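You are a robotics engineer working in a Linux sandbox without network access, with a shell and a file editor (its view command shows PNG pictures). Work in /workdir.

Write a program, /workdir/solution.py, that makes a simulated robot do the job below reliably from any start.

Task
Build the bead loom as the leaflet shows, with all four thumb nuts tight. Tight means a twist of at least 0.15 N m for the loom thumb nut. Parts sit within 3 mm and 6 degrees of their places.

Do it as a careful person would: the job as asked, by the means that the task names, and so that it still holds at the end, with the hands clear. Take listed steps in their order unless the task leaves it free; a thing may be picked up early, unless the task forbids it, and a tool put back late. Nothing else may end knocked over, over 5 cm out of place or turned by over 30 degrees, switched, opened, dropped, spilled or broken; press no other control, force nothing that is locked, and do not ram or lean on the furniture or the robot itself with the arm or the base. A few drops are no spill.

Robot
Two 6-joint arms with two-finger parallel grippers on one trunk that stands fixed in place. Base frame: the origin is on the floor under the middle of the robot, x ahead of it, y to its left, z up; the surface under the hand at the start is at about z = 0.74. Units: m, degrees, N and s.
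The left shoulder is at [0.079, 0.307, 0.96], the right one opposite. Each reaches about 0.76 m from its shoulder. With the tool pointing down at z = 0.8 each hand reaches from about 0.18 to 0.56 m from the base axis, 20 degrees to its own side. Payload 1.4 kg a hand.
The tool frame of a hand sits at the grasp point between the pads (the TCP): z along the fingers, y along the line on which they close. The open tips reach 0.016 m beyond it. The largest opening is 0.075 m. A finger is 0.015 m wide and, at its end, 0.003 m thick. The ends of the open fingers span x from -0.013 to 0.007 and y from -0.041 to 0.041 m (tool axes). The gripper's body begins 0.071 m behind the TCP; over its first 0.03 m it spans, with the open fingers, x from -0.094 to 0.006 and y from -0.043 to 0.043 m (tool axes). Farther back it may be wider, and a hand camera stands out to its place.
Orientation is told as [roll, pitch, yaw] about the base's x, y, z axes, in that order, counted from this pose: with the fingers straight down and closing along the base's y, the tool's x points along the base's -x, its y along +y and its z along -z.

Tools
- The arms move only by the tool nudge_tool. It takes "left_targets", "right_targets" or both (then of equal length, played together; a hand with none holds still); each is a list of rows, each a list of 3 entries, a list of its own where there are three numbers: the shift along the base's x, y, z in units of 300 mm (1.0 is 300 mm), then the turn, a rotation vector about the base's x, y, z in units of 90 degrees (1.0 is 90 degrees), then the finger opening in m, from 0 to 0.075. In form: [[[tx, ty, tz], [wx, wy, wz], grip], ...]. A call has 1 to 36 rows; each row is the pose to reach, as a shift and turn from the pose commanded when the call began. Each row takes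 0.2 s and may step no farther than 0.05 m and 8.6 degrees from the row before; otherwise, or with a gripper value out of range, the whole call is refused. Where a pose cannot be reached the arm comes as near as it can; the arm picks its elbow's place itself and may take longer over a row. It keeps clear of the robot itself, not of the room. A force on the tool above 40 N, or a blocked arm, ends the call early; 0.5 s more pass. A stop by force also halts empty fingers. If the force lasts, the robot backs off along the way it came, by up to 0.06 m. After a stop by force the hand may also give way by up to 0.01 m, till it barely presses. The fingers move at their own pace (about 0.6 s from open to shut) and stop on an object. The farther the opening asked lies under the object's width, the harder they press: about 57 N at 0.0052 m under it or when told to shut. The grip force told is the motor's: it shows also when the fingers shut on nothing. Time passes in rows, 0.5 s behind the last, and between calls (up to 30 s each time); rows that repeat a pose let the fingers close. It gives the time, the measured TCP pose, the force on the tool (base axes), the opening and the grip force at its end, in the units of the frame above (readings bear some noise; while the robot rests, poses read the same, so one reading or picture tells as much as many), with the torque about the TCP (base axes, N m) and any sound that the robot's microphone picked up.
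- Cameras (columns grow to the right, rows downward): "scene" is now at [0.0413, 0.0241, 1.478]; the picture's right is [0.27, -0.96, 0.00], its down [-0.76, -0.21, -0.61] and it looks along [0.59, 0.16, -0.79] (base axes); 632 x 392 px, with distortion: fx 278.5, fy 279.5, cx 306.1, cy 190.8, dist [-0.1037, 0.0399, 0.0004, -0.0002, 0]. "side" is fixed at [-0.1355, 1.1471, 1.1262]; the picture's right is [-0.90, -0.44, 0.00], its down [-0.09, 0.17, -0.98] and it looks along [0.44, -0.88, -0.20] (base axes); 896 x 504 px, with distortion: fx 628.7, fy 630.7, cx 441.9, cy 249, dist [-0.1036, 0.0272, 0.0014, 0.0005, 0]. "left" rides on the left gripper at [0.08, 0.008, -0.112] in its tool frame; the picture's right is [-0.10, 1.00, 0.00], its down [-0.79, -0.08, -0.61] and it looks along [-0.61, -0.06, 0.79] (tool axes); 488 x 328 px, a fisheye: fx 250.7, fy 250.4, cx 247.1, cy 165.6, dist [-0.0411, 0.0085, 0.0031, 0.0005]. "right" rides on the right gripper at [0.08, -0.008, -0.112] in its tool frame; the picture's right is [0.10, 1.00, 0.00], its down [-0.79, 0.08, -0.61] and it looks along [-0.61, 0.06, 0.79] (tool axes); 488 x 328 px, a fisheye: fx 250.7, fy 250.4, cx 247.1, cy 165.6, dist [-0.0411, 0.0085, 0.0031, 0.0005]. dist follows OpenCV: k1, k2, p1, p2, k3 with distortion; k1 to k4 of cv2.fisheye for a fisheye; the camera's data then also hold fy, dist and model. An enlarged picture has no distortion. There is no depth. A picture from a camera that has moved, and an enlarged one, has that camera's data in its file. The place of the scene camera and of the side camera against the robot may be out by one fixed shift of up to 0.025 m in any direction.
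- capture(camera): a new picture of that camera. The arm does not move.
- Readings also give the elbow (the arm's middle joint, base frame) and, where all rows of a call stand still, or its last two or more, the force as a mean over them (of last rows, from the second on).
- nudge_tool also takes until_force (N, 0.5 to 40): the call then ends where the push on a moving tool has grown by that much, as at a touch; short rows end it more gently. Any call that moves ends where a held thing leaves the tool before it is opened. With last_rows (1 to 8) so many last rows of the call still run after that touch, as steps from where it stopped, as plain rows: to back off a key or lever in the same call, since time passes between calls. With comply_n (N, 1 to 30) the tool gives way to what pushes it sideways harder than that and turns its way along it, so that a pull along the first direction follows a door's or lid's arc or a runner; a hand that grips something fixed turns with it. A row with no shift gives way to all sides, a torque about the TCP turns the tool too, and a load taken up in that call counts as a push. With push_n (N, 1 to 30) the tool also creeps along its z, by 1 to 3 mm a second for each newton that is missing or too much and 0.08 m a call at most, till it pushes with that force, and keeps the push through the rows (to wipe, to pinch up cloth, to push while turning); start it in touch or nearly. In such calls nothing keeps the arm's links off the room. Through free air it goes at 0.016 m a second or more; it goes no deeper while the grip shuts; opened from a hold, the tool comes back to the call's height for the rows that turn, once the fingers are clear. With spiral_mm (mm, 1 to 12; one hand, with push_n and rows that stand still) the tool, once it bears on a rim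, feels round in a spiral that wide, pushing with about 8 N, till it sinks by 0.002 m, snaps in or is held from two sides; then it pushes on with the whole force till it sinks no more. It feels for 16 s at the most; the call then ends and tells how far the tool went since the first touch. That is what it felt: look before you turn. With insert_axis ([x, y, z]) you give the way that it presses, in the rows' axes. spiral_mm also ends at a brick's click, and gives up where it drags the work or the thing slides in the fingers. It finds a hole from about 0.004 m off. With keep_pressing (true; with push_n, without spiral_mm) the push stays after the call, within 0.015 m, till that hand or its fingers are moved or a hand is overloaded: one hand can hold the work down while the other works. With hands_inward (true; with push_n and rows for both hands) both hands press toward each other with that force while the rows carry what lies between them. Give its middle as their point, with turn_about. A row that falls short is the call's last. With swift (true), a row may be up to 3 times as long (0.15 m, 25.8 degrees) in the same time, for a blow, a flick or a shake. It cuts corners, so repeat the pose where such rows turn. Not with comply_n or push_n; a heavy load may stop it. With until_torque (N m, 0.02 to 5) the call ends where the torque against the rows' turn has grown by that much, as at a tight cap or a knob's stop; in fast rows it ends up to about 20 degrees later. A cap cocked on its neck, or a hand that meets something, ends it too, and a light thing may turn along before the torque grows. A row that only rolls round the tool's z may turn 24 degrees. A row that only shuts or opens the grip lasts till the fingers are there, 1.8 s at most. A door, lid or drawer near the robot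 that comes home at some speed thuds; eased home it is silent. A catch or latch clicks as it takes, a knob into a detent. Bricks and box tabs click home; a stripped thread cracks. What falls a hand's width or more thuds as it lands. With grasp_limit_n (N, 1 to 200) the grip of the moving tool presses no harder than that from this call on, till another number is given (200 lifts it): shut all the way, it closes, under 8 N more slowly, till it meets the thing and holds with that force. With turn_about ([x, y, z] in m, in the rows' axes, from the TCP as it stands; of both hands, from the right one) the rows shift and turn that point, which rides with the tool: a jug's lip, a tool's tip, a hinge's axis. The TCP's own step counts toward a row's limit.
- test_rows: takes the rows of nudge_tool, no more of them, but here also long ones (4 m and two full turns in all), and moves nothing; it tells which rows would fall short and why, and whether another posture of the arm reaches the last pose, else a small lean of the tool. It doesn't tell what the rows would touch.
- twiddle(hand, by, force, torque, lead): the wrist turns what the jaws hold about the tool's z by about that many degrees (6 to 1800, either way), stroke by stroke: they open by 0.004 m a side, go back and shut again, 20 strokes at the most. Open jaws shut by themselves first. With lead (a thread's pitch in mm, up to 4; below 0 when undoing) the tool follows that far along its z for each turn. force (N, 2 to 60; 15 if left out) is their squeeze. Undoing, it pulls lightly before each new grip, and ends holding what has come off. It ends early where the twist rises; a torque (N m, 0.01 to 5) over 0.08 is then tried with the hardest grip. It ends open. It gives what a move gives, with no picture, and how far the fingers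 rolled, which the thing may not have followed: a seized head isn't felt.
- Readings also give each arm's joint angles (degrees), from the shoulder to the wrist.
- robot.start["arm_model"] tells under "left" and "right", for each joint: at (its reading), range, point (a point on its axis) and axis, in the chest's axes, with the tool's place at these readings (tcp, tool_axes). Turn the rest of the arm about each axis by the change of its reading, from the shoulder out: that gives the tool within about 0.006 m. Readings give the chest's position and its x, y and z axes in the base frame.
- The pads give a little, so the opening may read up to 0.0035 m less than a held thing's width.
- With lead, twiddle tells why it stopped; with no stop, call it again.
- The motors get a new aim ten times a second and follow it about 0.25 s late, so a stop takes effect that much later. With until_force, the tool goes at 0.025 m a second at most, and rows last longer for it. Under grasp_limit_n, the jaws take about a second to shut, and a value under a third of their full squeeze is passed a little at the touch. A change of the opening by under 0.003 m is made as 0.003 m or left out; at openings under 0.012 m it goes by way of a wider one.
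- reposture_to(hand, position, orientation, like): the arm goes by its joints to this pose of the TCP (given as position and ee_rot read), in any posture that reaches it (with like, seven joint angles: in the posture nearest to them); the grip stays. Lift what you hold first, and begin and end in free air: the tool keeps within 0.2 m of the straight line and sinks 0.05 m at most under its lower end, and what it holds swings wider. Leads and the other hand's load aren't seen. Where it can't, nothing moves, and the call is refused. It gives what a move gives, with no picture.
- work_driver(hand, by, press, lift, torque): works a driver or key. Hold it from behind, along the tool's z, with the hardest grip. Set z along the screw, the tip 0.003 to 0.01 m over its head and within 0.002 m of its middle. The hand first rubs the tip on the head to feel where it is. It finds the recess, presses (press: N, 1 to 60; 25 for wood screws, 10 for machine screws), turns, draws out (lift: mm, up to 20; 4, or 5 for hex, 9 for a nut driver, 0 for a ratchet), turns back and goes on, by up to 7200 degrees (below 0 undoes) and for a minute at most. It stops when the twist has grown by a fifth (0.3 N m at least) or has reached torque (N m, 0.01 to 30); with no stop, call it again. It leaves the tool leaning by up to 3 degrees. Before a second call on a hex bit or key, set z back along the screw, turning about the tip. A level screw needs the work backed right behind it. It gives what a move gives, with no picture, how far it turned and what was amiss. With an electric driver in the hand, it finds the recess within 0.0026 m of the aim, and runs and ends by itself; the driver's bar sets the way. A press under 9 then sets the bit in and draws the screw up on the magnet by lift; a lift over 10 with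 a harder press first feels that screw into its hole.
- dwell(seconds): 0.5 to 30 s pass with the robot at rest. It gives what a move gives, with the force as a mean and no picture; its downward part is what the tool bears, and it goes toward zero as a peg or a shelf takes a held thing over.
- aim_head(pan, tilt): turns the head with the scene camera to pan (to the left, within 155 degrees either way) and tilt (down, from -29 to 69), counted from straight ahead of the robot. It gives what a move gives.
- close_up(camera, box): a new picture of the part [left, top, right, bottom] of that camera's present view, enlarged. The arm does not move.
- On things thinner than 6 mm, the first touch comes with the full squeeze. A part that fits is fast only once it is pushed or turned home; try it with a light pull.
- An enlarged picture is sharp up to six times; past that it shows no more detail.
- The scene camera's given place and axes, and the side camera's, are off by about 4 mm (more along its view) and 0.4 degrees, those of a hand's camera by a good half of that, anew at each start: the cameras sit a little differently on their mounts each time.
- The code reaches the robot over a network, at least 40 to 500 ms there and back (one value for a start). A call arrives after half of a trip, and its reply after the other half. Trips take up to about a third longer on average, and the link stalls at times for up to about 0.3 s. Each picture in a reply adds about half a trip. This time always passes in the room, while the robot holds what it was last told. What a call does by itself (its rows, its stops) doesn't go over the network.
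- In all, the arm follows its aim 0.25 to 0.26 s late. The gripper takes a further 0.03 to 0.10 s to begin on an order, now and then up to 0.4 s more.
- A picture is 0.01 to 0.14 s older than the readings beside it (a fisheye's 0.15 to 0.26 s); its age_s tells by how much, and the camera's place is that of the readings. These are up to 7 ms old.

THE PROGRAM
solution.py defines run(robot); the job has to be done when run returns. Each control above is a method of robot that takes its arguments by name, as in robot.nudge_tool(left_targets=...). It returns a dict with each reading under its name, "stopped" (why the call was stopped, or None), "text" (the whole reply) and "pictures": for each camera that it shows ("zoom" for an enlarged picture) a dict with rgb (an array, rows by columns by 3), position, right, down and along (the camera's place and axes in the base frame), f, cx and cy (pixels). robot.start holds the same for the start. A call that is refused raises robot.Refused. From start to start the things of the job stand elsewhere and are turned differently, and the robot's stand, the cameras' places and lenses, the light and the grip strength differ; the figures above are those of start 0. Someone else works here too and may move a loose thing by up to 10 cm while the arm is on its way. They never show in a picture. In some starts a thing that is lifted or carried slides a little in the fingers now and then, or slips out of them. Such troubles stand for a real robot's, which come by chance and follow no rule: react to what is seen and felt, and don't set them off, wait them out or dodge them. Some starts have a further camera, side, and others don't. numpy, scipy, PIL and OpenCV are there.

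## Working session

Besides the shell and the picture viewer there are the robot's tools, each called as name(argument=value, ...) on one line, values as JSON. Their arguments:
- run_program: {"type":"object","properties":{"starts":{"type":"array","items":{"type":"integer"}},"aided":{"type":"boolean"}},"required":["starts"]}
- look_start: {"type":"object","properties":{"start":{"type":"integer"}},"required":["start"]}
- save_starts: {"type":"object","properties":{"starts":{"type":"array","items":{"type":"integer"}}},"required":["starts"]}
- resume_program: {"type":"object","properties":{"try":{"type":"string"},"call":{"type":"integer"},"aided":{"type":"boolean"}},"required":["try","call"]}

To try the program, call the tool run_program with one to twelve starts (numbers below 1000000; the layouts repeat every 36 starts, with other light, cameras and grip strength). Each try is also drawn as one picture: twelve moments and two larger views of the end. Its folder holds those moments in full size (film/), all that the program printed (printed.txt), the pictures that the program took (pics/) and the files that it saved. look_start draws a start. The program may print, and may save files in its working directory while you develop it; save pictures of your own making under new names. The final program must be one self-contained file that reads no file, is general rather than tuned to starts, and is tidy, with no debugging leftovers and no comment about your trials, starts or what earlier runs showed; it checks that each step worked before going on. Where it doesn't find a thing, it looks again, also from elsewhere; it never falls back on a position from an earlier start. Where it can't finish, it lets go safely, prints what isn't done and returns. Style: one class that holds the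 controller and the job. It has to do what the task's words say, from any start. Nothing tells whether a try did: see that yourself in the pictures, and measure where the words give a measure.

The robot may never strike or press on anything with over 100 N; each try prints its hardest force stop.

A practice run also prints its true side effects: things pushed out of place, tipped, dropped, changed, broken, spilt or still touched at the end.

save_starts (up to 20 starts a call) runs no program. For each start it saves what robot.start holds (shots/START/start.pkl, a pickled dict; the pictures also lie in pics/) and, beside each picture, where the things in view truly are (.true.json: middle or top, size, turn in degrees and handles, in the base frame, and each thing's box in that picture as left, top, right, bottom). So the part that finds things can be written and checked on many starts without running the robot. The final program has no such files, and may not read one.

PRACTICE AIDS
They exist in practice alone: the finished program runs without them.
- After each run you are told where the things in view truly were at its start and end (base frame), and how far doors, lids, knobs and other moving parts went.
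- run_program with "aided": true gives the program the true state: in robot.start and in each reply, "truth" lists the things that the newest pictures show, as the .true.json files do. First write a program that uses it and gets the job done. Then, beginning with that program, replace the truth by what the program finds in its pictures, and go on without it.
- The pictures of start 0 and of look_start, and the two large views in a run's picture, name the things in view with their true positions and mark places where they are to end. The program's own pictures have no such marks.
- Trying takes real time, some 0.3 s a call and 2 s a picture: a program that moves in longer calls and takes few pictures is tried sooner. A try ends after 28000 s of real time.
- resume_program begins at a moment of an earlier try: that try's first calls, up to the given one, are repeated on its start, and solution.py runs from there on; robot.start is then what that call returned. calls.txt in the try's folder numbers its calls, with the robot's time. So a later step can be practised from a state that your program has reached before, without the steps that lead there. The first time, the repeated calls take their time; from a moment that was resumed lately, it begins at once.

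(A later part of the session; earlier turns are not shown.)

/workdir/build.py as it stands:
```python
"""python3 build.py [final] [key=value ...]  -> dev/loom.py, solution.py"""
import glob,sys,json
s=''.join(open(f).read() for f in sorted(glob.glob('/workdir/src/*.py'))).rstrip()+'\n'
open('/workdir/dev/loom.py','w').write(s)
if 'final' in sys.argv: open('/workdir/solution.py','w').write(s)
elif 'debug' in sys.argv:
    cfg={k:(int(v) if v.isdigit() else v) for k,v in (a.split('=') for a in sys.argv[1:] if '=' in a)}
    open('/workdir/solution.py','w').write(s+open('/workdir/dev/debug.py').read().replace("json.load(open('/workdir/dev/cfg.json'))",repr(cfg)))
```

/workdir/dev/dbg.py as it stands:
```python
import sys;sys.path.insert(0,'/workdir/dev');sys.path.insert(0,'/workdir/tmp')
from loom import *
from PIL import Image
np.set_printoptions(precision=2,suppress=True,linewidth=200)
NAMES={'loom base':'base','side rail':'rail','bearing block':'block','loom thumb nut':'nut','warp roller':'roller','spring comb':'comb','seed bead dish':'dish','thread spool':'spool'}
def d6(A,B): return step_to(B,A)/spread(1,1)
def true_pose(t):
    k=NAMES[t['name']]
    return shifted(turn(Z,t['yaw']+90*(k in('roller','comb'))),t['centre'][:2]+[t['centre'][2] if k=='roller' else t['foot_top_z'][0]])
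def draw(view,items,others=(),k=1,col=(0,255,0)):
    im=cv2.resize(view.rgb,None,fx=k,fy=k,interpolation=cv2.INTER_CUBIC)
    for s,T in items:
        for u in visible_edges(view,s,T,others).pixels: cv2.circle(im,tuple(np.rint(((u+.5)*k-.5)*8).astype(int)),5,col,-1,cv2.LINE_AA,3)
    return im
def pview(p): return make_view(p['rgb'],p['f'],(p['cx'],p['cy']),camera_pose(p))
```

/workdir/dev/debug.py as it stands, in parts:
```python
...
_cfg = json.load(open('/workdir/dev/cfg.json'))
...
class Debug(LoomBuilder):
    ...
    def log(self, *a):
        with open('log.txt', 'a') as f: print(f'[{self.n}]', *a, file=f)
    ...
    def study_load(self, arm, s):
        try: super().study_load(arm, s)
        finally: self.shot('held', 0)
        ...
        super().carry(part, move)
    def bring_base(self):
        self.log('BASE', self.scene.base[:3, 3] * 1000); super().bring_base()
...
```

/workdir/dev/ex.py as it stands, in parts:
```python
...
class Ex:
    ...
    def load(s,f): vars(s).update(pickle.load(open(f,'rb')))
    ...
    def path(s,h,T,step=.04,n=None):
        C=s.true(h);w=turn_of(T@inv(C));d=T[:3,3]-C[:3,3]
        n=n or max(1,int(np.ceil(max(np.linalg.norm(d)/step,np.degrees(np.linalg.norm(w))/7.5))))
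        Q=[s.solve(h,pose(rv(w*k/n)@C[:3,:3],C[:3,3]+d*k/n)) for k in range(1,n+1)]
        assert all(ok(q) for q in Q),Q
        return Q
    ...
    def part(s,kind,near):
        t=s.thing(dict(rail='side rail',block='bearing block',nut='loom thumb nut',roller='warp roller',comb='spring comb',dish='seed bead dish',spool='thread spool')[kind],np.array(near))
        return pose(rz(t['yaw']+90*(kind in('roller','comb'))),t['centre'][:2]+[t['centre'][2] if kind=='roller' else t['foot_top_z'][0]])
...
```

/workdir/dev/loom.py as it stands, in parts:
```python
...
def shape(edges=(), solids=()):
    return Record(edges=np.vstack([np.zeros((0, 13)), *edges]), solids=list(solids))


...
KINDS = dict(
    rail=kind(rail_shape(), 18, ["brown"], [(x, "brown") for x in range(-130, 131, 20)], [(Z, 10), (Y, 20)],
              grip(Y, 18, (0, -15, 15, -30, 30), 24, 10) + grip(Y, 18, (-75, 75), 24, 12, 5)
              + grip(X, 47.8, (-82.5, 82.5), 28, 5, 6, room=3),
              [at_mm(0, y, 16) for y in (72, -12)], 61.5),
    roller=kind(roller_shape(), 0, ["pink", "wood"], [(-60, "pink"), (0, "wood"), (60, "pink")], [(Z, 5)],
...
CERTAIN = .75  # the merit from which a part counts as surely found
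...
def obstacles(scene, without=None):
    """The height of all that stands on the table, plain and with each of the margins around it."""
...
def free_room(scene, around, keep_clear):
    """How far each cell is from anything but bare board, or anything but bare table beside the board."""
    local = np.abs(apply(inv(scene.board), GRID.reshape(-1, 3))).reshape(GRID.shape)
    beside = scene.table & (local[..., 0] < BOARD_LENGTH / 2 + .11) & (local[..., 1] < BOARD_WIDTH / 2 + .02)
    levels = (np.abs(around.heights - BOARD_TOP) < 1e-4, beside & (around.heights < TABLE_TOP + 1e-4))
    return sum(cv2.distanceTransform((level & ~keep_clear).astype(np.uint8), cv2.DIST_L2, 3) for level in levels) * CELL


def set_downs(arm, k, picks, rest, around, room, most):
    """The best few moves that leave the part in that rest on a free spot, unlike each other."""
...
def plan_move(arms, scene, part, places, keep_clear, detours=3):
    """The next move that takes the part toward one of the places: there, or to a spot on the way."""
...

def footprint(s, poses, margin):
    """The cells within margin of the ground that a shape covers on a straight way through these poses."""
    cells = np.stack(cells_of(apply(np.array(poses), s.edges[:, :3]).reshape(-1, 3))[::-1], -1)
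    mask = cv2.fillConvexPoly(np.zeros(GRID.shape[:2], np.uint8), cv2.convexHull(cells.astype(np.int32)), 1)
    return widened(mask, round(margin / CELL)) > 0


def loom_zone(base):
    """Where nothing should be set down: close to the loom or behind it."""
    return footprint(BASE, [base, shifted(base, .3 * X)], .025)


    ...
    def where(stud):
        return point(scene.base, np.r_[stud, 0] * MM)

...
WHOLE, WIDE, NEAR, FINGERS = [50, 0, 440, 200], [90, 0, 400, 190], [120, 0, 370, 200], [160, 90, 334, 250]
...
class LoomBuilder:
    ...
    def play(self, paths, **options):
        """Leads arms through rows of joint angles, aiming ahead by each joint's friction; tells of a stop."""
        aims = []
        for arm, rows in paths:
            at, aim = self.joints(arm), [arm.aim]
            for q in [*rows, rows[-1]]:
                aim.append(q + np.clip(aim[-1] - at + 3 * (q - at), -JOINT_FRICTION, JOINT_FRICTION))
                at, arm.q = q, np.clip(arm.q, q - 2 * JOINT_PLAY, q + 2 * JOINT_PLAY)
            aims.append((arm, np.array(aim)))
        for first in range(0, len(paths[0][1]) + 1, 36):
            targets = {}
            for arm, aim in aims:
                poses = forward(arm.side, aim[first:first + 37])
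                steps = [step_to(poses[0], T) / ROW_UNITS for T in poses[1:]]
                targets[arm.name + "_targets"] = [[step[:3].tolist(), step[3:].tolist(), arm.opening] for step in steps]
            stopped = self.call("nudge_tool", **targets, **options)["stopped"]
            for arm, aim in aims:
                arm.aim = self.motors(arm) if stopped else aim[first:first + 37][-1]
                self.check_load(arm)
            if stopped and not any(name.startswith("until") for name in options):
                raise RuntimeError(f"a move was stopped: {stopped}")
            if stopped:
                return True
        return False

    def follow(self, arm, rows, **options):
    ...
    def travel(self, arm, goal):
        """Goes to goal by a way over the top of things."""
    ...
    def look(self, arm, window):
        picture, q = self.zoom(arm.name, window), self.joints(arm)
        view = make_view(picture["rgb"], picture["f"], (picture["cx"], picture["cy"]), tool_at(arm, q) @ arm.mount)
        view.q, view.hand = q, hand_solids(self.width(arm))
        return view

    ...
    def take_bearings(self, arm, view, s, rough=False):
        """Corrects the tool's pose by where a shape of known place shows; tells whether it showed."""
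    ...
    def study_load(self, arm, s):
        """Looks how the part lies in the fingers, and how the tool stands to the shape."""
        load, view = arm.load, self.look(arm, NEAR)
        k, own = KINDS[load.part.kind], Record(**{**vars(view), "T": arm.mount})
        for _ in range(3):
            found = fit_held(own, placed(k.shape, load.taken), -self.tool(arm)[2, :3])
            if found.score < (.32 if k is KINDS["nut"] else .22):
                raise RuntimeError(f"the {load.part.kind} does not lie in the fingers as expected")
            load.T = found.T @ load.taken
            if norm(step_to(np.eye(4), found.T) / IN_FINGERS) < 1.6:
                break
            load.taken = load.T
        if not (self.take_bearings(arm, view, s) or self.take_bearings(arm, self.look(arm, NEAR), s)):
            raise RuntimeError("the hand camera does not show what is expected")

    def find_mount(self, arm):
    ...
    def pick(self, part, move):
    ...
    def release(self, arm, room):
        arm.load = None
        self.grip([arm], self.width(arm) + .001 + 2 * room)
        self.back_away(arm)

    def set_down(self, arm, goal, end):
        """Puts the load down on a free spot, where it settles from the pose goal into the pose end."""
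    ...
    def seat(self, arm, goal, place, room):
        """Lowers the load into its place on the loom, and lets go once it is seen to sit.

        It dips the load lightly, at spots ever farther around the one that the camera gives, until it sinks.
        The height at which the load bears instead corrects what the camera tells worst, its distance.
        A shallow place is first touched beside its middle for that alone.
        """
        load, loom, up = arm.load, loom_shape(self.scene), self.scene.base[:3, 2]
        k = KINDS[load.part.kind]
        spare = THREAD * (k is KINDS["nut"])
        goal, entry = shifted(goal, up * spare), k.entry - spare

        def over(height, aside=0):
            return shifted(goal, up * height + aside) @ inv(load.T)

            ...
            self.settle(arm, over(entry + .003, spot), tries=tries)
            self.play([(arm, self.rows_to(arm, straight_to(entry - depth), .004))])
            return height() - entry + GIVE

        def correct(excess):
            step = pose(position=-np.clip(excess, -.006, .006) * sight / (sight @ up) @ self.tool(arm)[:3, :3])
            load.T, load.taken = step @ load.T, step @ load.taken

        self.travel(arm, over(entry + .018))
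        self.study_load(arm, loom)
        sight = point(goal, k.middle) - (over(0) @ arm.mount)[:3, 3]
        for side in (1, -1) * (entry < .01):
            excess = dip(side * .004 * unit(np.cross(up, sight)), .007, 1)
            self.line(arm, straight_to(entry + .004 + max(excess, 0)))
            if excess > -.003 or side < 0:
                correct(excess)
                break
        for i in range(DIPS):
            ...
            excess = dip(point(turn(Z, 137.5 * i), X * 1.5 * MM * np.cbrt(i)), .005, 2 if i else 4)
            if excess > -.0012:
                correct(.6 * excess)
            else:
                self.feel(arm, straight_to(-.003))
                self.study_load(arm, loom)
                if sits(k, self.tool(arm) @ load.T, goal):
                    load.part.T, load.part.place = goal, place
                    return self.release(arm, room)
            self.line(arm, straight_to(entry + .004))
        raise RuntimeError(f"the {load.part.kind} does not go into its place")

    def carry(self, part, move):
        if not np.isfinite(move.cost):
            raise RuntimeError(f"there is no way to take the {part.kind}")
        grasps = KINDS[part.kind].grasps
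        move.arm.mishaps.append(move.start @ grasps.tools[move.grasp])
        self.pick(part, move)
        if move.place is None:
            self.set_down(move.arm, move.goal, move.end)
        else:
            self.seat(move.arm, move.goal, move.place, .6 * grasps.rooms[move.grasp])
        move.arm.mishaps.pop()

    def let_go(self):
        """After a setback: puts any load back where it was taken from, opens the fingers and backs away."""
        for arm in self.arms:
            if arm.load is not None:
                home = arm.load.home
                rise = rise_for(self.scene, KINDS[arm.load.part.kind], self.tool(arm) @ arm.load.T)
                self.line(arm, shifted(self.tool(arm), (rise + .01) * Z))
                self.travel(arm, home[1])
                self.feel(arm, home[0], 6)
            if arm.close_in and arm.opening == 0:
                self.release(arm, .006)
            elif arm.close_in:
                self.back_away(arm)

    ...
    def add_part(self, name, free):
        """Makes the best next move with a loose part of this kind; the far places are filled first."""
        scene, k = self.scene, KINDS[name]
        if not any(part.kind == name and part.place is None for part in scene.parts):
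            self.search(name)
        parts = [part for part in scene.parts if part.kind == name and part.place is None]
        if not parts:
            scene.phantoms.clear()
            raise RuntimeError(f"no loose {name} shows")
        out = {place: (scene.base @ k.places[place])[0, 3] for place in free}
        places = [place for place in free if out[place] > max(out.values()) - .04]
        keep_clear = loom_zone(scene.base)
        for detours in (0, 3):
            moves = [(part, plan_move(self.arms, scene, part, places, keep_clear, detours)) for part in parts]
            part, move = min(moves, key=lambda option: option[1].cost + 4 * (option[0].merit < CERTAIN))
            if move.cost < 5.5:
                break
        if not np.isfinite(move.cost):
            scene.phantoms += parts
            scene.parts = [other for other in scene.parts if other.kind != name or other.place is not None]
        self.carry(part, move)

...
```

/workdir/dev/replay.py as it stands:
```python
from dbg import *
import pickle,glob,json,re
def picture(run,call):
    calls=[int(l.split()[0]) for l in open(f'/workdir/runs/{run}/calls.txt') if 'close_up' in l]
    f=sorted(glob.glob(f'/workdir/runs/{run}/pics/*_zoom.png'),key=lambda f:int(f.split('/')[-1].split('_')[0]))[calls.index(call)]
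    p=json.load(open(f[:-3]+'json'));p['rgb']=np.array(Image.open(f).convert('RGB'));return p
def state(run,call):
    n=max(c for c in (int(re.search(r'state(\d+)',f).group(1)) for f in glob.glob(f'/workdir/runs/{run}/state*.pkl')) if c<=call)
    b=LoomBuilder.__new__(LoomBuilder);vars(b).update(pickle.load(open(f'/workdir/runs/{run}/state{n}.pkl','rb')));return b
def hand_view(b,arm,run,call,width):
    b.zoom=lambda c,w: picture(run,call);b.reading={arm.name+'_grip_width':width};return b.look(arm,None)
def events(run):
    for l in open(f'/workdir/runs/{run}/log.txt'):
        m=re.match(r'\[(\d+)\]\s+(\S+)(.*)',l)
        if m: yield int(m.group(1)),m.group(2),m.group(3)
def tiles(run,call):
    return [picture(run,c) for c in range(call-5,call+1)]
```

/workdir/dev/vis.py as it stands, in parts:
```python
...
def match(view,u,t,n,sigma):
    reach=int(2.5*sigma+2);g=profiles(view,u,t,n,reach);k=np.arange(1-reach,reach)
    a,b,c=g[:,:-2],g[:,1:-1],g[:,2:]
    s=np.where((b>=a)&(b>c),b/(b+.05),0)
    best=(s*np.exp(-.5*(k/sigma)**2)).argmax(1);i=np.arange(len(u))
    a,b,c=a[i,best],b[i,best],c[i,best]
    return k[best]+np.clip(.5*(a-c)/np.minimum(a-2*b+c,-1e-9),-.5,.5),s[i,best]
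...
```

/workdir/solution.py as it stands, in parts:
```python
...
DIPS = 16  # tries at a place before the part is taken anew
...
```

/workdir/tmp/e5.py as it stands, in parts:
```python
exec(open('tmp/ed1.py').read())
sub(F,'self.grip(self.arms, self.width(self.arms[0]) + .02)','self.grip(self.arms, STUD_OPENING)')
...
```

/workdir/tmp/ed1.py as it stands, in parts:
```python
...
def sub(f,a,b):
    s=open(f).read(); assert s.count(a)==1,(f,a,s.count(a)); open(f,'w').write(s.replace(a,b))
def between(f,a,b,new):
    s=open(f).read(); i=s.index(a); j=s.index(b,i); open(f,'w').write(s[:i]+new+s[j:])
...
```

View /workdir/tmp/o.png

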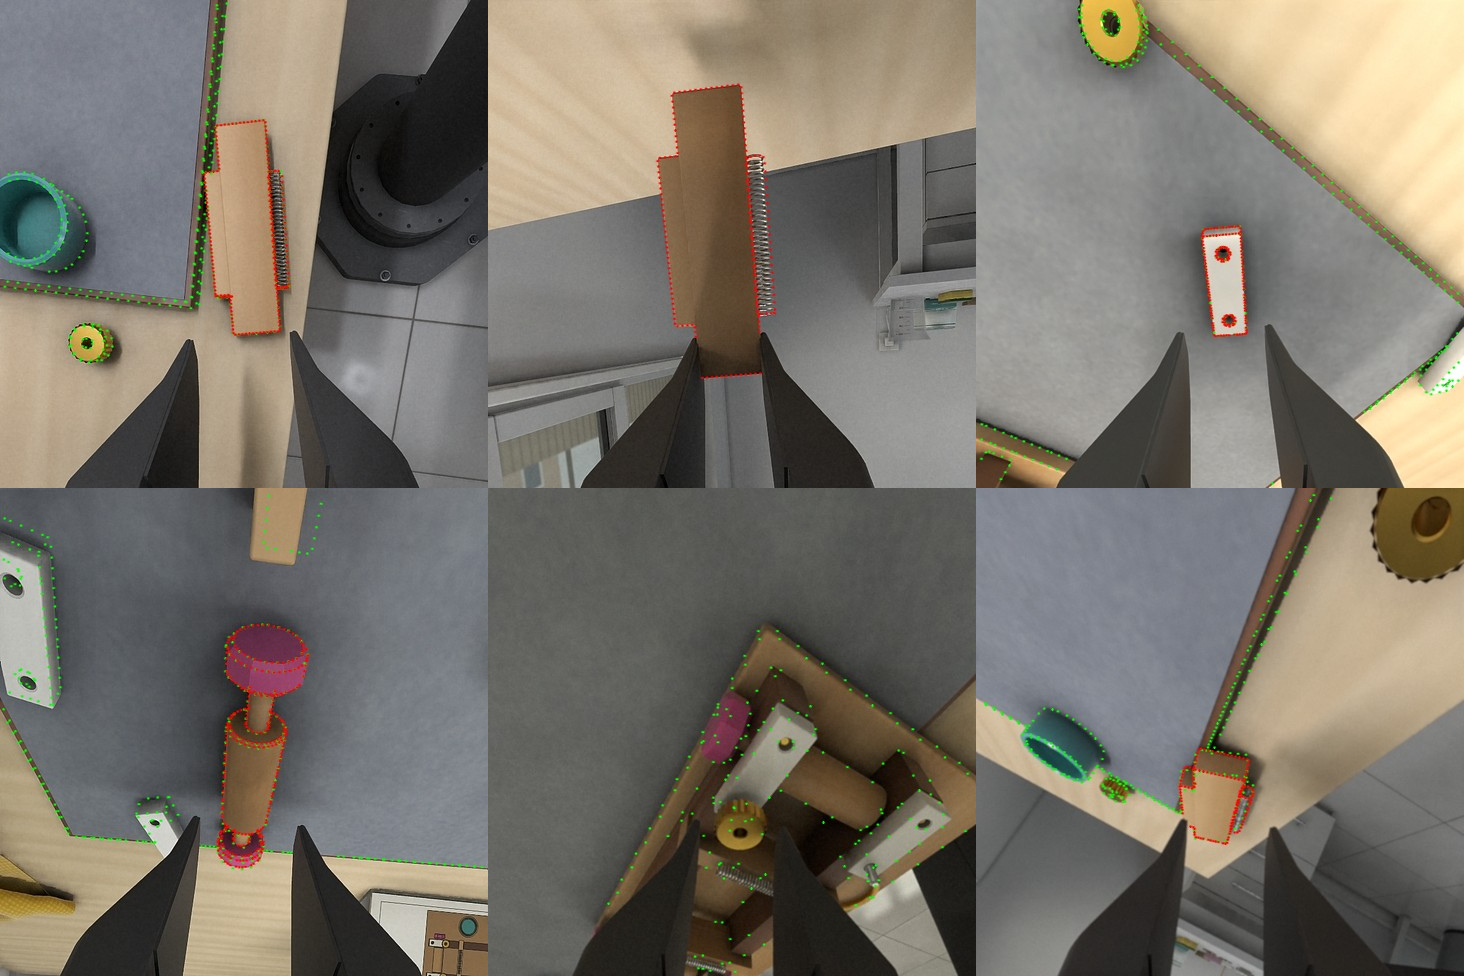

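```bash
cd /workdir && cat > tmp/e11.py <<'E'
exec(open('tmp/ed1.py').read())
sub(F,'''        """Looks how the part lies in the fingers, and how the tool stands to the shape."""''',
      '''        """Looks how the part lies in the fingers, and how the tool stands to the shape; tells whether that showed."""''')
sub(F,'''        if not (self.take_bearings(arm, view, s) or self.take_bearings(arm, self.look(arm, NEAR), s)):
            raise RuntimeError("the hand camera does not show what is expected")
''','''        return self.take_bearings(arm, view, s) or self.take_bearings(arm, self.look(arm, NEAR), s)
''')
sub(F,'''        """Lowers the load into its place on the loom, and lets go once it is seen to sit.
''','''        """Lowers the load into its place on the loom, and lets go once it is seen to sit; tells whether it did.
''')
sub(F,'''        def over(height, aside=0):''','''        def study():
            if not self.study_load(arm, loom):
                raise RuntimeError("the loom is not where it was")

        def over(height, aside=0):''')
s=open(F).read()
a=s.index('        self.travel(arm, over(entry + .018))');b=s.index('    def carry(')
s=s[:a]+s[a:b].replace('self.study_load(arm, loom)','study()')+s[b:]
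open(F,'w').write(s)
sub(F,'''                    return self.release(arm, room)
''','''                    self.release(arm, room)
                    return True
''')
sub(F,'''        raise RuntimeError(f"the {load.part.kind} does not go into its place")
''','''        return False
''')
between(F,'        grasps = KINDS[part.kind].grasps\n','    def let_go(','''        arm, grasps = move.arm, KINDS[part.kind].grasps
        arm.mishaps.append(move.start @ grasps.tools[move.grasp])
        self.pick(part, move)
        if move.place is None:
            self.set_down(arm, move.goal, move.end)
        elif not self.seat(arm, move.goal, move.place, .6 * grasps.rooms[move.grasp]):
            arm.mishaps.append(move.goal @ grasps.tools[move.grasp])
            retreat = plan_retreat(self.scene, part, move)
            if retreat is not None:
                self.set_down(arm, retreat.goal, retreat.end)
            raise RuntimeError(f"the {part.kind} does not go into its place")
        arm.mishaps.pop()

''')
sub(F,'''            scene.phantoms += parts
''','''            scene.phantoms += [other for other in parts if other.merit < CERTAIN]
''')
sub(E,'''def footprint(''','''def plan_retreat(scene, part, move):
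    """The move that leaves a part, held as for that move, upright on a free spot; None if there is none."""
    k, around = KINDS[part.kind], obstacles(scene, part)
    held = Record(costs=np.where(np.arange(len(k.grasps.tools)) == move.grasp, 0, np.inf),
                  poses={move.grasp: move.start}, openings={move.grasp: move.opening})
    room = free_room(scene, around, loom_zone(scene.base))
    return next(iter(set_downs(move.arm, k, held, k.rests[0], around, room, 1)), None)


def footprint(''')
E
cat tmp/ed1.py; python3 tmp/e11.py && diff -r tmp/src_c10a src | head -120; python3 build.py; python3 tmp/lint.py
```

```text
import re
def sub(f,a,b):
    s=open(f).read(); assert s.count(a)==1,(f,a,s.count(a)); open(f,'w').write(s.replace(a,b))
def between(f,a,b,new):
    s=open(f).read(); i=s.index(a); j=s.index(b,i); open(f,'w').write(s[:i]+new+s[j:])
F,E,B,D,A,C='src/f_robot.py','src/e_plan.py','src/b_parts.py','src/d_scene.py','src/a_geom.py','src/c_match.py'
diff -r tmp/src_c10a/e_plan.py src/e_plan.py
314a315,323
> def plan_retreat(scene, part, move):
>     """The move that leaves a part, held as for that move, upright on a free spot; None if there is none."""
>     k, around = KINDS[part.kind], obstacles(scene, part)
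>     held = Record(costs=np.where(np.arange(len(k.grasps.tools)) == move.grasp, 0, np.inf),
>                   poses={move.grasp: move.start}, openings={move.grasp: move.opening})
>     room = free_room(scene, around, loom_zone(scene.base))
>     return next(iter(set_downs(move.arm, k, held, k.rests[0], around, room, 1)), None)
> 
> 
diff -r tmp/src_c10a/f_robot.py src/f_robot.py
207c207
<         """Looks how the part lies in the fingers, and how the tool stands to the shape."""
---
>         """Looks how the part lies in the fingers, and how the tool stands to the shape; tells whether that showed."""
218,219c218
<         if not (self.take_bearings(arm, view, s) or self.take_bearings(arm, self.look(arm, NEAR), s)):
<             raise RuntimeError("the hand camera does not show what is expected")
---
>         return self.take_bearings(arm, view, s) or self.take_bearings(arm, self.look(arm, NEAR), s)
338c337
<         """Lowers the load into its place on the loom, and lets go once it is seen to sit.
---
>         """Lowers the load into its place on the loom, and lets go once it is seen to sit; tells whether it did.
348a348,351
>         def study():
>             if not self.study_load(arm, loom):
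>                 raise RuntimeError("the loom is not where it was")
> 
368c371
<         self.study_load(arm, loom)
---
>         study()
381c384
<                 self.study_load(arm, loom)
---
>                 study()
387c390
<                 self.study_load(arm, loom)
---
>                 study()
390c393,394
<                     return self.release(arm, room)
---
>                     self.release(arm, room)
>                     return True
392c396
<         raise RuntimeError(f"the {load.part.kind} does not go into its place")
---
>         return False
397,398c401,402
<         grasps = KINDS[part.kind].grasps
<         move.arm.mishaps.append(move.start @ grasps.tools[move.grasp])
---
>         arm, grasps = move.arm, KINDS[part.kind].grasps
>         arm.mishaps.append(move.start @ grasps.tools[move.grasp])
401,404c405,412
<             self.set_down(move.arm, move.goal, move.end)
<         else:
<             self.seat(move.arm, move.goal, move.place, .6 * grasps.rooms[move.grasp])
<         move.arm.mishaps.pop()
---
>             self.set_down(arm, move.goal, move.end)
>         elif not self.seat(arm, move.goal, move.place, .6 * grasps.rooms[move.grasp]):
>             arm.mishaps.append(move.goal @ grasps.tools[move.grasp])
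>             retreat = plan_retreat(self.scene, part, move)
>             if retreat is not None:
>                 self.set_down(arm, retreat.goal, retreat.end)
>             raise RuntimeError(f"the {part.kind} does not go into its place")
>         arm.mishaps.pop()
471c479
<             scene.phantoms += parts
---
>             scene.phantoms += [other for other in parts if other.merit < CERTAIN]
unused run
2066 lines; >120: 0
```

```bash
cd /workdir && export OMP_NUM_THREADS=1 OPENBLAS_NUM_THREADS=1 && cat > tmp/u5.py <<'E'
import sys;sys.path.insert(0,'dev')
from replay import *
import time
np.set_printoptions(precision=0,suppress=True,linewidth=200)
for run in sys.argv[1:]:
  for call,what,rest in list(events(run)):
    m=re.match(r' (\w+) \[([^\]]*)\] -> (\d) ',rest) if what=='CARRY' else None
    if m:
        b=state(run,call);S=b.scene;xyz=np.array(m.group(2).split(),float)/1000
        p=min((p for p in S.parts if p.kind==m.group(1)),key=lambda p:norm(p.T[:3,3]-xyz))
        mv=plan_move(b.arms,S,p,[int(m.group(3))],loom_zone(S.base),0)
        if not np.isfinite(mv.cost): print(run,call,'none');continue
        t=time.time();r=plan_retreat(S,p,mv);t=time.time()-t
        if r is None: print(run[4:],call,p.kind,'NO RETREAT');continue
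        q=Record(**{**vars(p),'T':r.end});S2=Record(**{**vars(S),'parts':[o for o in S.parts if o is not p]+[q]})
        mv.arm.mishaps+= [mv.goal@KINDS[p.kind].grasps.tools[mv.grasp]]
        m2=plan_move(b.arms,S2,q,[int(m.group(3))],loom_zone(S.base),0)
        print(run[4:],call,p.kind,f'{mv.cost:.1f} -> {r.cost:.1f}',r.end[:3,3]*1000,f'{m2.cost:.1f} {t:.1f}s')
E
python3 tmp/u5.py 033_start44 033_start38 > tmp/o1.txt 2>&1 & python3 tmp/u5.py 033_start54 033_start77 > tmp/o2.txt 2>&1; wait; paste tmp/o1.txt tmp/o2.txt | cut -c1-170
```

```text
start44 126 rail 0.6 -> 2.1 [ 560. -420.  740.] 1.4 0.1s	start54 101 rail 0.2 -> 1.8 [ 560. -360.  740.] 1.1 0.1s
start44 153 rail 0.1 -> 2.0 [560. 480. 740.] 1.1 0.1s	start54 124 rail 0.1 -> 2.3 [539. 319. 750.] 1.0 0.1s
start44 181 roller 0.5 -> 0.6 [540. 260. 765.] 0.9 0.1s	start54 152 roller 0.4 -> 1.2 [ 560. -380.  755.] 1.1 0.1s
start44 206 roller 0.5 -> 0.6 [ 520. -220.  765.] 1.0 0.2s	start54 166 roller 0.2 -> 1.0 [ 560. -400.  755.] 1.3 0.1s
start44 231 comb 0.0 -> 0.2 [ 520. -280.  750.] 1.2 0.1s	start54 191 roller 0.6 -> 0.4 [520. 300. 765.] 0.8 0.2s
start44 256 comb 0.0 -> 0.1 [500. 300. 750.] 1.4 0.1s	start54 258 comb 0.0 -> 0.2 [ 520. -240.  750.] 1.1 0.1s
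start44 280 block 0.2 -> 0.2 [ 480. -260.  750.] 0.3 0.1s	start54 285 comb 0.0 -> 0.1 [500. 280. 750.] 1.4 0.1s
start44 307 block 5.8 -> 2.2 [500. 300. 750.] 0.2 0.2s	start54 312 block 0.2 -> 0.2 [ 480. -220.  750.] 0.3 0.2s
start44 452 block 0.2 -> 0.2 [480. 320. 750.] 0.4 0.2s	start54 337 block 0.8 -> 0.7 [480. 260. 750.] 0.4 0.3s
start44 491 block 4.9 -> 1.1 [ 480. -260.  762.] 0.2 0.2s	start54 363 block 1.7 -> 1.1 [ 480. -220.  750.] 0.3 0.2s
start44 500 block 6.4 -> 1.1 [ 480. -260.  750.] 0.2 0.2s	start54 389 block 3.4 -> 1.8 [479. 261. 762.] 0.2 0.2s
start44 509 block 7.5 -> 1.1 [ 480. -260.  762.] 0.2 0.3s	start54 426 nut 0.0 -> 0.0 [ 460. -220.  750.] 0.0 0.1s
start44 518 block 8.2 -> 0.9 [ 480. -260.  762.] 0.2 0.3s	start54 532 nut 0.0 -> 0.0 [460. 240. 750.] 0.0 0.1s
start44 527 block 9.5 -> 0.9 [ 480. -260.  762.] 0.2 0.3s	start54 628 nut 0.0 -> 0.0 [ 460. -280.  750.] 0.0 0.1s
start44 536 block 10.7 -> 1.1 [ 480. -260.  762.] 0.2 0.2s	start54 723 nut 0.0 -> 0.0 [460. 280. 750.] 0.0 0.1s
start44 545 block 3.7 -> 1.8 [500. 300. 762.] 0.2 0.1s	start54 817 dish 0.3 -> 0.2 [480. 300. 750.] 0.8 0.3s
start44 559 block 12.1 -> 0.9 [ 480. -260.  762.] 0.2 0.3s	start54 844 spool 0.2 -> 0.1 [ 460. -400.  740.] 0.4 0.3s
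start44 577 block 13.7 -> 0.9 [ 480. -260.  750.] 0.2 0.3s	start77 103 rail 0.2 -> 1.7 [560. 300. 750.] 1.1 0.1s
start44 586 block 14.9 -> 1.1 [ 480. -260.  762.] 0.2 0.3s	start77 126 rail 0.3 -> 1.7 [ 540. -340.  740.] 1.1 0.1s
start38 63 rail 2.3 -> 1.4 [440. 460. 740.] 3.1 0.2s	start77 152 roller 3.6 -> 1.5 [ 560. -360.  755.] 0.4 0.2s
start38 159 rail 2.7 -> 1.7 [ 440. -440.  740.] 3.4 0.1s	start77 196 roller 0.0 -> 0.5 [520. 280. 765.] 1.4 0.2s
start38 185 rail 0.4 -> 0.6 [440. 460. 740.] 1.1 0.2s	start77 220 comb 0.0 -> 0.1 [500. 320. 750.] 1.2 0.2s
start38 212 roller 1.0 -> 0.3 [460. 240. 765.] 0.6 0.2s	start77 243 comb 0.1 -> 0.2 [ 500. -200.  750.] 1.6 0.1s
start38 238 roller 1.5 -> 0.4 [ 440. -220.  765.] 0.7 0.2s	start77 271 block 0.4 -> 0.3 [ 460. -180.  750.] 0.7 0.3s
start38 315 comb 0.1 -> 0.0 [ 440. -220.  750.] 1.6 0.2s	start77 294 block 1.1 -> 1.1 [460. 302. 750.] 0.2 0.2s
start38 406 comb 0.6 -> 0.2 [ 440. -220.  750.] 2.1 0.2s	start77 332 block 2.2 -> 1.0 [480. 300. 762.] 0.5 0.2s
start38 458 block 0.2 -> 0.2 [420. 440. 740.] 0.4 0.3s	start77 364 block 5.2 -> 2.1 [ 460. -180.  750.] 2.0 0.2s
start38 467 block 0.3 -> 0.2 [420. 440. 740.] 0.4 0.2s	start77 396 nut 0.0 -> 0.0 [460. 300. 750.] 0.0 0.1s
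start38 494 block 0.5 -> 0.2 [ 440. -240.  750.] 0.6 0.3s	start77 502 nut 0.2 -> 0.1 [ 460. -240.  750.] 0.2 0.3s
start38 520 block 0.2 -> 0.2 [ 440. -220.  762.] 0.4 0.2s	start77 615 nut 0.0 -> 0.0 [ 460. -260.  750.] 0.0 0.2s
start38 546 block 1.3 -> 1.0 [418. 441. 740.] 0.4 0.2s	start77 792 nut 0.0 -> 0.0 [460. 300. 750.] 0.0 0.2s
start38 600 nut 0.1 -> 0.0 [420. 440. 740.] 0.1 0.3s	start77 890 dish 0.3 -> 0.2 [480. 300. 750.] 0.8 0.4s
start38 700 nut 0.2 -> 0.1 [ 440. -220.  750.] 0.3 0.3s	start77 917 spool 0.4 -> 0.1 [ 460. -260.  750.] 0.9 0.4s
start38 809 nut 0.0 -> 0.0 [ 440. -220.  750.] 0.0 0.3s	
start38 914 nut 0.3 -> 0.2 [420. 440. 740.] 0.0 0.5s	
start38 923 nut 0.2 -> 0.0 [420. 440. 740.] 0.0 0.2s	
start38 1017 dish 0.0 -> 0.0 [440. 260. 750.] 0.0 0.3s	
start38 1044 spool 0.0 -> 0.0 [ 440. -220.  782.] 0.1 0.3s	
```

```bash
cd /workdir && python3 - <<'E'
exec(open('tmp/ed1.py').read())
sub('dev/debug.py','''    def bring_base(self):''','''    def seat(self, arm, *a):
        global DIPS
        if not hasattr(self, 'failing'):
            rng = np.random.default_rng(int(abs(self.robot.start['left_position'][0] * 1e4 + self.robot.start['right_position'][1] * 1e5)))
            self.failing = set(rng.choice(list(KINDS), _cfg.get('fail', 0), replace=False))
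        kind = arm.load.part.kind; real = DIPS
        if kind in self.failing: self.failing.discard(kind); DIPS = 0; self.log('FORCED', kind)
        try: return super().seat(arm, *a)
        finally: DIPS = real
    def bring_base(self):''')
E
rm -rf tmp/src_c11a; cp -r src tmp/src_c11a; python3 build.py debug fail=5 && python3 -c "import ast;ast.parse(open('solution.py').read())"
```

```text
(no output)
```

run_program(starts=[48,53,57,60])

```text
start 48: the program ran to its end; ended at 834 s after 441 calls; force stops 0; side effects: none; picture: runs/034_start48/film.png
truly, at the start (base frame, m): loom base middle [0.613, 0.082, 0.788], turned -90.0 degrees; side rail middle [0.563, 0.294, 0.772], turned 0.0 degrees; warp roller middle [0.722, 0.334, 0.762], turned 167.0 degrees; spring comb middle [0.416, 0.342, 0.77], turned -105.0 degrees; side rail middle [0.616, -0.126, 0.772], turned -174.0 degrees; warp roller middle [0.628, -0.188, 0.764], turned -90.0 degrees; spring comb middle [0.477, -0.188, 0.77], turned -90.0 degrees; bearing block middle [0.567, 0.444, 0.756], turned 169.0 degrees; bearing block middle [0.58, 0.512, 0.746], turned 165.0 degrees; bearing block middle [0.57, -0.264, 0.756], turned -90.0 degrees; bearing block middle [0.626, -0.264, 0.756], turned -90.0 degrees; thread spool middle [0.477, -0.061, 0.766], turned 29.0 degrees; seed bead dish middle [0.383, 0.285, 0.75], turned 93.0 degrees; loom thumb nut middle [0.398, 0.5, 0.747], turned -161.0 degrees; loom thumb nut middle [0.386, 0.425, 0.747], turned -94.0 degrees; loom thumb nut middle [0.453, -0.258, 0.757], turned 0.0 degrees
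truly, at the end (base frame, m): loom base middle [0.438, -0.014, 0.787], turned -91.0 degrees; side rail middle [0.545, 0.299, 0.772], turned -3.0 degrees; warp roller middle [0.722, 0.337, 0.762], turned -116.0 degrees; spring comb middle [0.416, 0.342, 0.77], turned -105.0 degrees; side rail middle [0.558, -0.329, 0.763], turned 180.0 degrees; warp roller middle [0.628, -0.188, 0.764], turned -90.0 degrees; spring comb middle [0.477, -0.188, 0.77], turned -90.0 degrees; bearing block middle [0.567, 0.444, 0.756], turned 169.0 degrees; bearing block middle [0.58, 0.512, 0.746], turned 165.0 degrees; bearing block middle [0.57, -0.264, 0.756], turned -90.0 degrees; bearing block middle [0.626, -0.264, 0.756], turned -90.0 degrees; thread spool middle [0.448, -0.371, 0.756], turned 149.0 degrees; seed bead dish middle [0.382, 0.284, 0.75], turned 94.0 degrees; loom thumb nut middle [0.398, 0.5, 0.747], turned -161.0 degrees; loom thumb nut middle [0.386, 0.425, 0.747], turned -94.0 degrees; loom thumb nut middle [0.453, -0.258, 0.757], turned 0.0 degrees
Setback: the rail left the fingers
Setback: the loom is not where it was
Setback: the loom is not where it was
Setback: the loom is not where it was
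Setback: the loom is not where it was
Setback: the loom is not where it was
Setback: the loom is not where it was
Setback: the loom is not where it was
Setback: the loom is not where it was
Setback: the loom is not where it was
Setback: the loom is not where it was
Setback: the loom is not where it was
Setback: the loom is not where it was
Setback: the rail left the fingers
Setback: the loom is not where it was
Setback: the loom is not where it was
Not done: rails, rollers, combs, blocks, nuts, dish, spool.

start 53: the program ran to its end; ended at 688 s after 428 calls; force stops 0; side effects: none; picture: runs/034_start53/film.png
truly, at the start (base frame, m): loom base middle [0.52, -0.021, 0.788], turned -91.0 degrees; side rail middle [0.474, 0.192, 0.772], turned -1.0 degrees; warp roller middle [0.54, 0.249, 0.764], turned -91.0 degrees; spring comb middle [0.282, 0.241, 0.76], turned 162.0 degrees; side rail middle [0.467, -0.232, 0.772], turned -1.0 degrees; warp roller middle [0.635, -0.347, 0.754], turned -176.0 degrees; spring comb middle [0.38, -0.288, 0.77], turned -91.0 degrees; bearing block middle [0.49, 0.359, 0.756], turned 66.0 degrees; bearing block middle [0.604, 0.371, 0.755], turned -150.0 degrees; bearing block middle [0.471, -0.366, 0.756], turned -91.0 degrees; bearing block middle [0.527, -0.367, 0.756], turned -91.0 degrees; thread spool middle [0.392, -0.166, 0.766], turned -31.0 degrees; seed bead dish middle [0.36, 0.39, 0.755], turned -171.0 degrees; loom thumb nut middle [0.39, 0.149, 0.757], turned -130.0 degrees; loom thumb nut middle [0.366, 0.25, 0.757], turned -64.0 degrees; loom thumb nut middle [0.354, -0.358, 0.757], turned -1.0 degrees
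truly, at the end (base frame, m): loom base middle [0.426, -0.035, 0.788], turned -90.0 degrees; side rail middle [0.475, 0.441, 0.763], turned 0.0 degrees; warp roller middle [0.54, 0.249, 0.764], turned -91.0 degrees; spring comb middle [0.282, 0.241, 0.76], turned 162.0 degrees; side rail middle [0.469, -0.258, 0.759], turned 1.0 degrees; warp roller middle [0.635, -0.347, 0.754], turned -176.0 degrees; spring comb middle [0.379, -0.291, 0.77], turned -84.0 degrees; bearing block middle [0.49, 0.359, 0.756], turned 66.0 degrees; bearing block middle [0.604, 0.372, 0.755], turned -150.0 degrees; bearing block middle [0.471, -0.366, 0.756], turned -91.0 degrees; bearing block middle [0.527, -0.367, 0.756], turned -91.0 degrees; thread spool middle [0.416, -0.455, 0.756], turned -122.0 degrees; seed bead dish middle [0.36, 0.39, 0.755], turned -170.0 degrees; loom thumb nut middle [0.39, 0.149, 0.757], turned -130.0 degrees; loom thumb nut middle [0.366, 0.25, 0.757], turned -64.0 degrees; loom thumb nut middle [0.354, -0.358, 0.757], turned -1.0 degrees
Setback: the loom is not where it was
Setback: the loom is not where it was
Setback: the loom is not where it was
Setback: the loom is not where it was
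Setback: the loom is not where it was
Setback: the rail left the fingers
Setback: the loom is not where it was
Setback: the loom is not where it was
Setback: the loom is not where it was
Setback: the loom is not where it was
Setback: the rail left the fingers
Setback: the loom is not where it was
Setback: the loom is not where it was
Setback: the loom is not where it was
Setback: the loom is not where it was
Setback: the loom is not where it was
Not done: rails, rollers, combs, blocks, nuts, dish, spool.

start 57: the program ran to its end; ended at 737 s after 417 calls; force stops 0; side effects: none; picture: runs/034_start57/film.png
truly, at the start (base frame, m): loom base middle [0.513, -0.018, 0.788], turned -90.0 degrees; side rail middle [0.463, 0.194, 0.772], turned 0.0 degrees; warp roller middle [0.554, 0.404, 0.754], turned -80.0 degrees; spring comb middle [0.409, 0.33, 0.77], turned -73.0 degrees; side rail middle [0.463, -0.23, 0.772], turned 0.0 degrees; warp roller middle [0.528, -0.288, 0.764], turned -90.0 degrees; spring comb middle [0.377, -0.288, 0.77], turned -90.0 degrees; bearing block middle [0.496, 0.282, 0.756], turned 113.0 degrees; bearing block middle [0.432, 0.411, 0.746], turned -32.0 degrees; bearing block middle [0.47, -0.364, 0.756], turned -90.0 degrees; bearing block middle [0.581, -0.357, 0.756], turned 149.0 degrees; thread spool middle [0.358, -0.173, 0.766], turned -90.0 degrees; seed bead dish middle [0.284, 0.204, 0.75], turned 97.0 degrees; loom thumb nut middle [0.372, 0.408, 0.747], turned -169.0 degrees; loom thumb nut middle [0.298, 0.361, 0.747], turned -143.0 degrees; loom thumb nut middle [0.353, -0.358, 0.757], turned 0.0 degrees
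truly, at the end (base frame, m): loom base middle [0.443, 0.01, 0.788], turned -90.0 degrees; side rail middle [0.465, 0.187, 0.772], turned 0.0 degrees; warp roller middle [0.554, 0.404, 0.754], turned -80.0 degrees; spring comb middle [0.409, 0.33, 0.77], turned -73.0 degrees; side rail middle [0.456, -0.446, 0.763], turned 0.0 degrees; warp roller middle [0.528, -0.288, 0.764], turned -90.0 degrees; spring comb middle [0.377, -0.288, 0.77], turned -90.0 degrees; bearing block middle [0.496, 0.282, 0.756], turned 113.0 degrees; bearing block middle [0.432, 0.411, 0.746], turned -32.0 degrees; bearing block middle [0.47, -0.364, 0.756], turned -90.0 degrees; bearing block middle [0.581, -0.357, 0.756], turned 149.0 degrees; thread spool middle [0.358, -0.173, 0.766], turned -90.0 degrees; seed bead dish middle [0.284, 0.204, 0.75], turned 97.0 degrees; loom thumb nut middle [0.372, 0.408, 0.747], turned -169.0 degrees; loom thumb nut middle [0.298, 0.361, 0.747], turned -143.0 degrees; loom thumb nut middle [0.353, -0.358, 0.757], turned 0.0 degrees
Setback: the loom is not where it was
Setback: the loom is not where it was
Setback: the rail left the fingers
Setback: the loom is not where it was
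Setback: the loom is not where it was
Setback: the loom is not where it was
Setback: the loom is not where it was
Setback: the loom is not where it was
Setback: the loom is not where it was
Setback: the loom is not where it was
Setback: the loom is not where it was
Setback: the loom is not where it was
Setback: the loom is not where it was
Setback: the loom is not where it was
Setback: the loom is not where it was
Setback: the loom is not where it was
Not done: rails, rollers, combs, blocks, nuts, dish, spool.

start 60: the program ran to its end; ended at 788 s after 374 calls; force stops 0; side effects: none; picture: runs/034_start60/film.png
truly, at the start (base frame, m): loom base middle [0.613, -0.018, 0.788], turned -90.0 degrees; side rail middle [0.563, 0.194, 0.772], turned 0.0 degrees; warp roller middle [0.723, 0.322, 0.761], turned 149.0 degrees; spring comb middle [0.488, 0.397, 0.76], turned -72.0 degrees; side rail middle [0.563, -0.23, 0.772], turned 0.0 degrees; warp roller middle [0.711, -0.305, 0.763], turned -98.0 degrees; spring comb middle [0.477, -0.288, 0.77], turned -90.0 degrees; bearing block middle [0.57, 0.388, 0.752], turned 73.0 degrees; bearing block middle [0.587, 0.291, 0.756], turned -140.0 degrees; bearing block middle [0.556, -0.378, 0.756], turned 78.0 degrees; bearing block middle [0.652, -0.362, 0.756], turned -6.0 degrees; thread spool middle [0.458, -0.173, 0.766], turned -90.0 degrees; seed bead dish middle [0.431, 0.147, 0.76], turned -178.0 degrees; loom thumb nut middle [0.388, 0.319, 0.747], turned -104.0 degrees; loom thumb nut middle [0.415, 0.271, 0.757], turned 160.0 degrees; loom thumb nut middle [0.453, -0.358, 0.757], turned 0.0 degrees
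truly, at the end (base frame, m): loom base middle [0.445, 0.017, 0.787], turned -89.0 degrees; side rail middle [0.555, 0.021, 0.765], turned -89.0 degrees; warp roller middle [0.723, 0.322, 0.761], turned 149.0 degrees; spring comb middle [0.488, 0.397, 0.76], turned -72.0 degrees; side rail middle [0.559, -0.23, 0.772], turned 1.0 degrees; warp roller middle [0.711, -0.305, 0.763], turned -98.0 degrees; spring comb middle [0.477, -0.288, 0.77], turned -90.0 degrees; bearing block middle [0.57, 0.388, 0.752], turned 73.0 degrees; bearing block middle [0.587, 0.291, 0.756], turned -140.0 degrees; bearing block middle [0.556, -0.378, 0.756], turned 78.0 degrees; bearing block middle [0.652, -0.362, 0.756], turned -6.0 degrees; thread spool middle [0.451, -0.47, 0.756], turned 45.0 degrees; seed bead dish middle [0.473, 0.308, 0.76], turned -42.0 degrees; loom thumb nut middle [0.388, 0.319, 0.747], turned -104.0 degrees; loom thumb nut middle [0.415, 0.271, 0.757], turned 160.0 degrees; loom thumb nut middle [0.453, -0.358, 0.757], turned 0.0 degrees
Setback: the loom is not where it was
Setback: the loom is not where it was
Setback: the loom is not where it was
Setback: the loom is not where it was
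Setback: the loom is not where it was
Setback: the rail left the fingers
Setback: the loom is not where it was
Setback: the loom is not where it was
Setback: the loom is not where it was
Setback: the loom is not where it was
Setback: the rail left the fingers
Setback: the rail does not lie as it was seen
Setback: the rail does not lie as it was seen
Setback: the rail does not lie as it was seen
Setback: the rail does not lie as it was seen
Setback: the loom is not where it was
Not done: rails, rollers, combs, blocks, nuts, dish, spool.
```

```bash
cd /workdir; grep -n -A2 "def study_load" dev/debug.py; python3 - <<'E'
exec(open('tmp/ed1.py').read())
sub('dev/debug.py','try: super().study_load(arm, s)','try: return super().study_load(arm, s)')
E
python3 tmp/lg.py 034 | sed 's/<[0-9]* held[^>]*>//g; s/the loom is not where it was/L/g' | fold -w 240 | head -40
```

```text
60:    def study_load(self, arm, s):
61-        try: super().study_load(arm, s)
62-        finally: self.shot('held', 0)
== 48 t=831: spo~R rai~R <72 stop  {} stopped in row 5 (right hand): the held thing left the tool;> !!72 the rail left the fingers!! {79 new [rail[ 619 -116  750. ]m0.96]} rai~R {101 gone [(rail)] new [rail[ 556 -320  740]m1.02]} rai0R !!13
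3 L!! rai0R !!154 L!! {166 gone [(rail)] new [rail[ 550 -319  740]m1.02]} rai0L <176 world s0.55 -0 -4 2 -1 -0 -0> !!176 L!! rai0L <196 world s0.56 -1 -4 3 -1 -0 -0> !!196 L!! rai0R !!217 L!! rai0R  !!240 L!! {255 gone [(rail)] new [rail[ 5
61 -318  740]m1.02]} rai0R(c3) !!264 L!! rai0L(c4)  !!284 L!! rai0L(c4) !!306 L!! rai0R(c4) !!327 L!! rai0R(c5) !!350 L!! {362 gone [(rail)] new [rail[ 554 -319.   740]m1.02]} rai0L(c5) !!371 L!! {383 gone [(rail)] new [rail[562.  306 749]m
1.02]} rai0L(c5) <393 stop  {} stopped in row 4 (left hand): the held thing left the tool; > !!393 the rail left the fingers!! {400 new [rail[549 312 749]m1.02]} rai0L(c5) !!408 L!! rai0R(c5) !!428 L!! {441 gone [(rail)] new [rail[ 566 -318
  740]m1.02]}
== 53 t=687: spo~R rai0R !!90 L!! rai0L  !!111 L!! rai0R !!135 L!! {147 gone [(rail)] new [rail[ 463 -214  751]m0.99]} rai0R !!155 L!! rai0L !!175 L!! rai0R <195 stop  {} stopped in row 4 (right hand): the held thing left the tool;> !!195 t
he rail left the fingers!! {202 new [rail[ 478.  -210  750]m1.00]} rai0R !!211 L!! rai0L !!234 L!! rai0R(c3) !!256 L!! rai0L(c3) !!277 L!! {289 gone [(rail)] new [rail[468 205 751]m0.98]} rai0R(c3) <297 stop  {} stopped in row 4 (right hand
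): the held thing left the tool;> !!297 the rail left the fingers!! {304 gone [(comb)] new [rail[ 470 -219  759]m1.04, comb[ 381 -276  750]m0.90]} rai0L(c4) !!314 L!! rai0L(c5) !!334 L!! {346 gone [(rail)] new [rail[464 205 751. ]m0.99]} ra
i0L(c6) !!354 L!! rai~L(c6) <368 near s0.56 1 -0 -0 -0 -3 -0> rai0L !!395 L!! {407 gone [(rail)] new [rail[476.  457 740]m1.06]} rai0L !!416 L!!
== 57 t=735: rai0L !!71 L!! rai0R !!92 L!! rai0R <112 stop  {} stopped in row 4 (right hand): the held thing left the tool;> !!112 the rail left the fingers!! {119 new [rail[ 439 -218  750]m0.97]} rai0L !!128 L!! rai0L !!148 L!! {160 gone [
(rail)] new [rail[445 201 751. ]m0.98]} rai0L !!170 L!! rai0R !!190 L!! rai0R(c4) !!210 L!! rai0L(c4) !!231 L!! {244 gone [(rail)] new [rail[454 198 750]m0.98]} rai0L(c3) !!252 L!! rai0L(c4) !!274 L!! rai0R(c5)  !!294 L!! {306 gone [(rail)]
 new [rail[ 443 -217  750]m0.98]} rai0R(c5) !!314 L!! rai0L(c5) !!336 L!! rai0R(c5) <350 world s0.47 4 -0 3 1 0 -0>  !!360 L!! {374 gone [(rail)] new [rail[450 195 750]m0.99]} rai~R(c6) rai0R !!403 L!! {417 gone [(rail)] new [rail[ 437 -436
  740]m1.04]}
== 60 t=785: dis~L  spo~R rai0L !!112 L!! rai0R !!133 L!! rai0L !!154 L!! rai0R !!174 L!! rai0L !!194 L!! {206 gone [(rail)] new [rail[566.  187 750]m1.00]} rai0L <214 stop  {} stopped in row 4 (left hand): the held thing left the tool; > !
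!214 the rail left the fingers!! {221 new [rail[554 188 750]m0.99]} rai0R(c3) !!230 L!! rai0R(c4) !!252 L!! rai0L(c4) !!272 L!! rai0L(c4) !!292 L!! rai0L(c5) <311 stop  {} stopped in row 19 (left hand): the held thing left the tool;> !!311 
the rail left the fingers!! {318 new [rail[557  14 751]m0.74]} rai0L <320 world s0.3 -5 -6 -1 0 -2 0> <320 near s0.31 1 -4 1 -4 -0 -0> !!320 the rail does not lie as it was seen!! rai0L <329 world s0.27 -2 -9 10 2 1 0> <329 near s0.32 0 -5 
2 -1 -1 -0> !!329 the rail does not lie as it was seen!! {336 gone [(rail)] new [rail[559 -81 752. ]m0.64]} rai0R <338 world s0.32 -8 -4 -11 -0 -4 -0> !!338 the rail does not lie as it was seen!! {345 gone [(rail)] new [rail[555.  105 752]m
0.64]} rai0L <347 world s0.33 -6 3 -5 0 -2 0> !!347 the rail does not lie as it was seen!! {354 gone [(rail)] new [rail[558 -33 750]m0.67]} rai0R(c6) <362 world s0.41 -6 8 -5 1 -0 -0> !!362 L!! {374 gone [(rail), (rail)] new [rail[ 566 -239
  749]m1.02, rail[ 661 -237  752. ]m0.72]}
```

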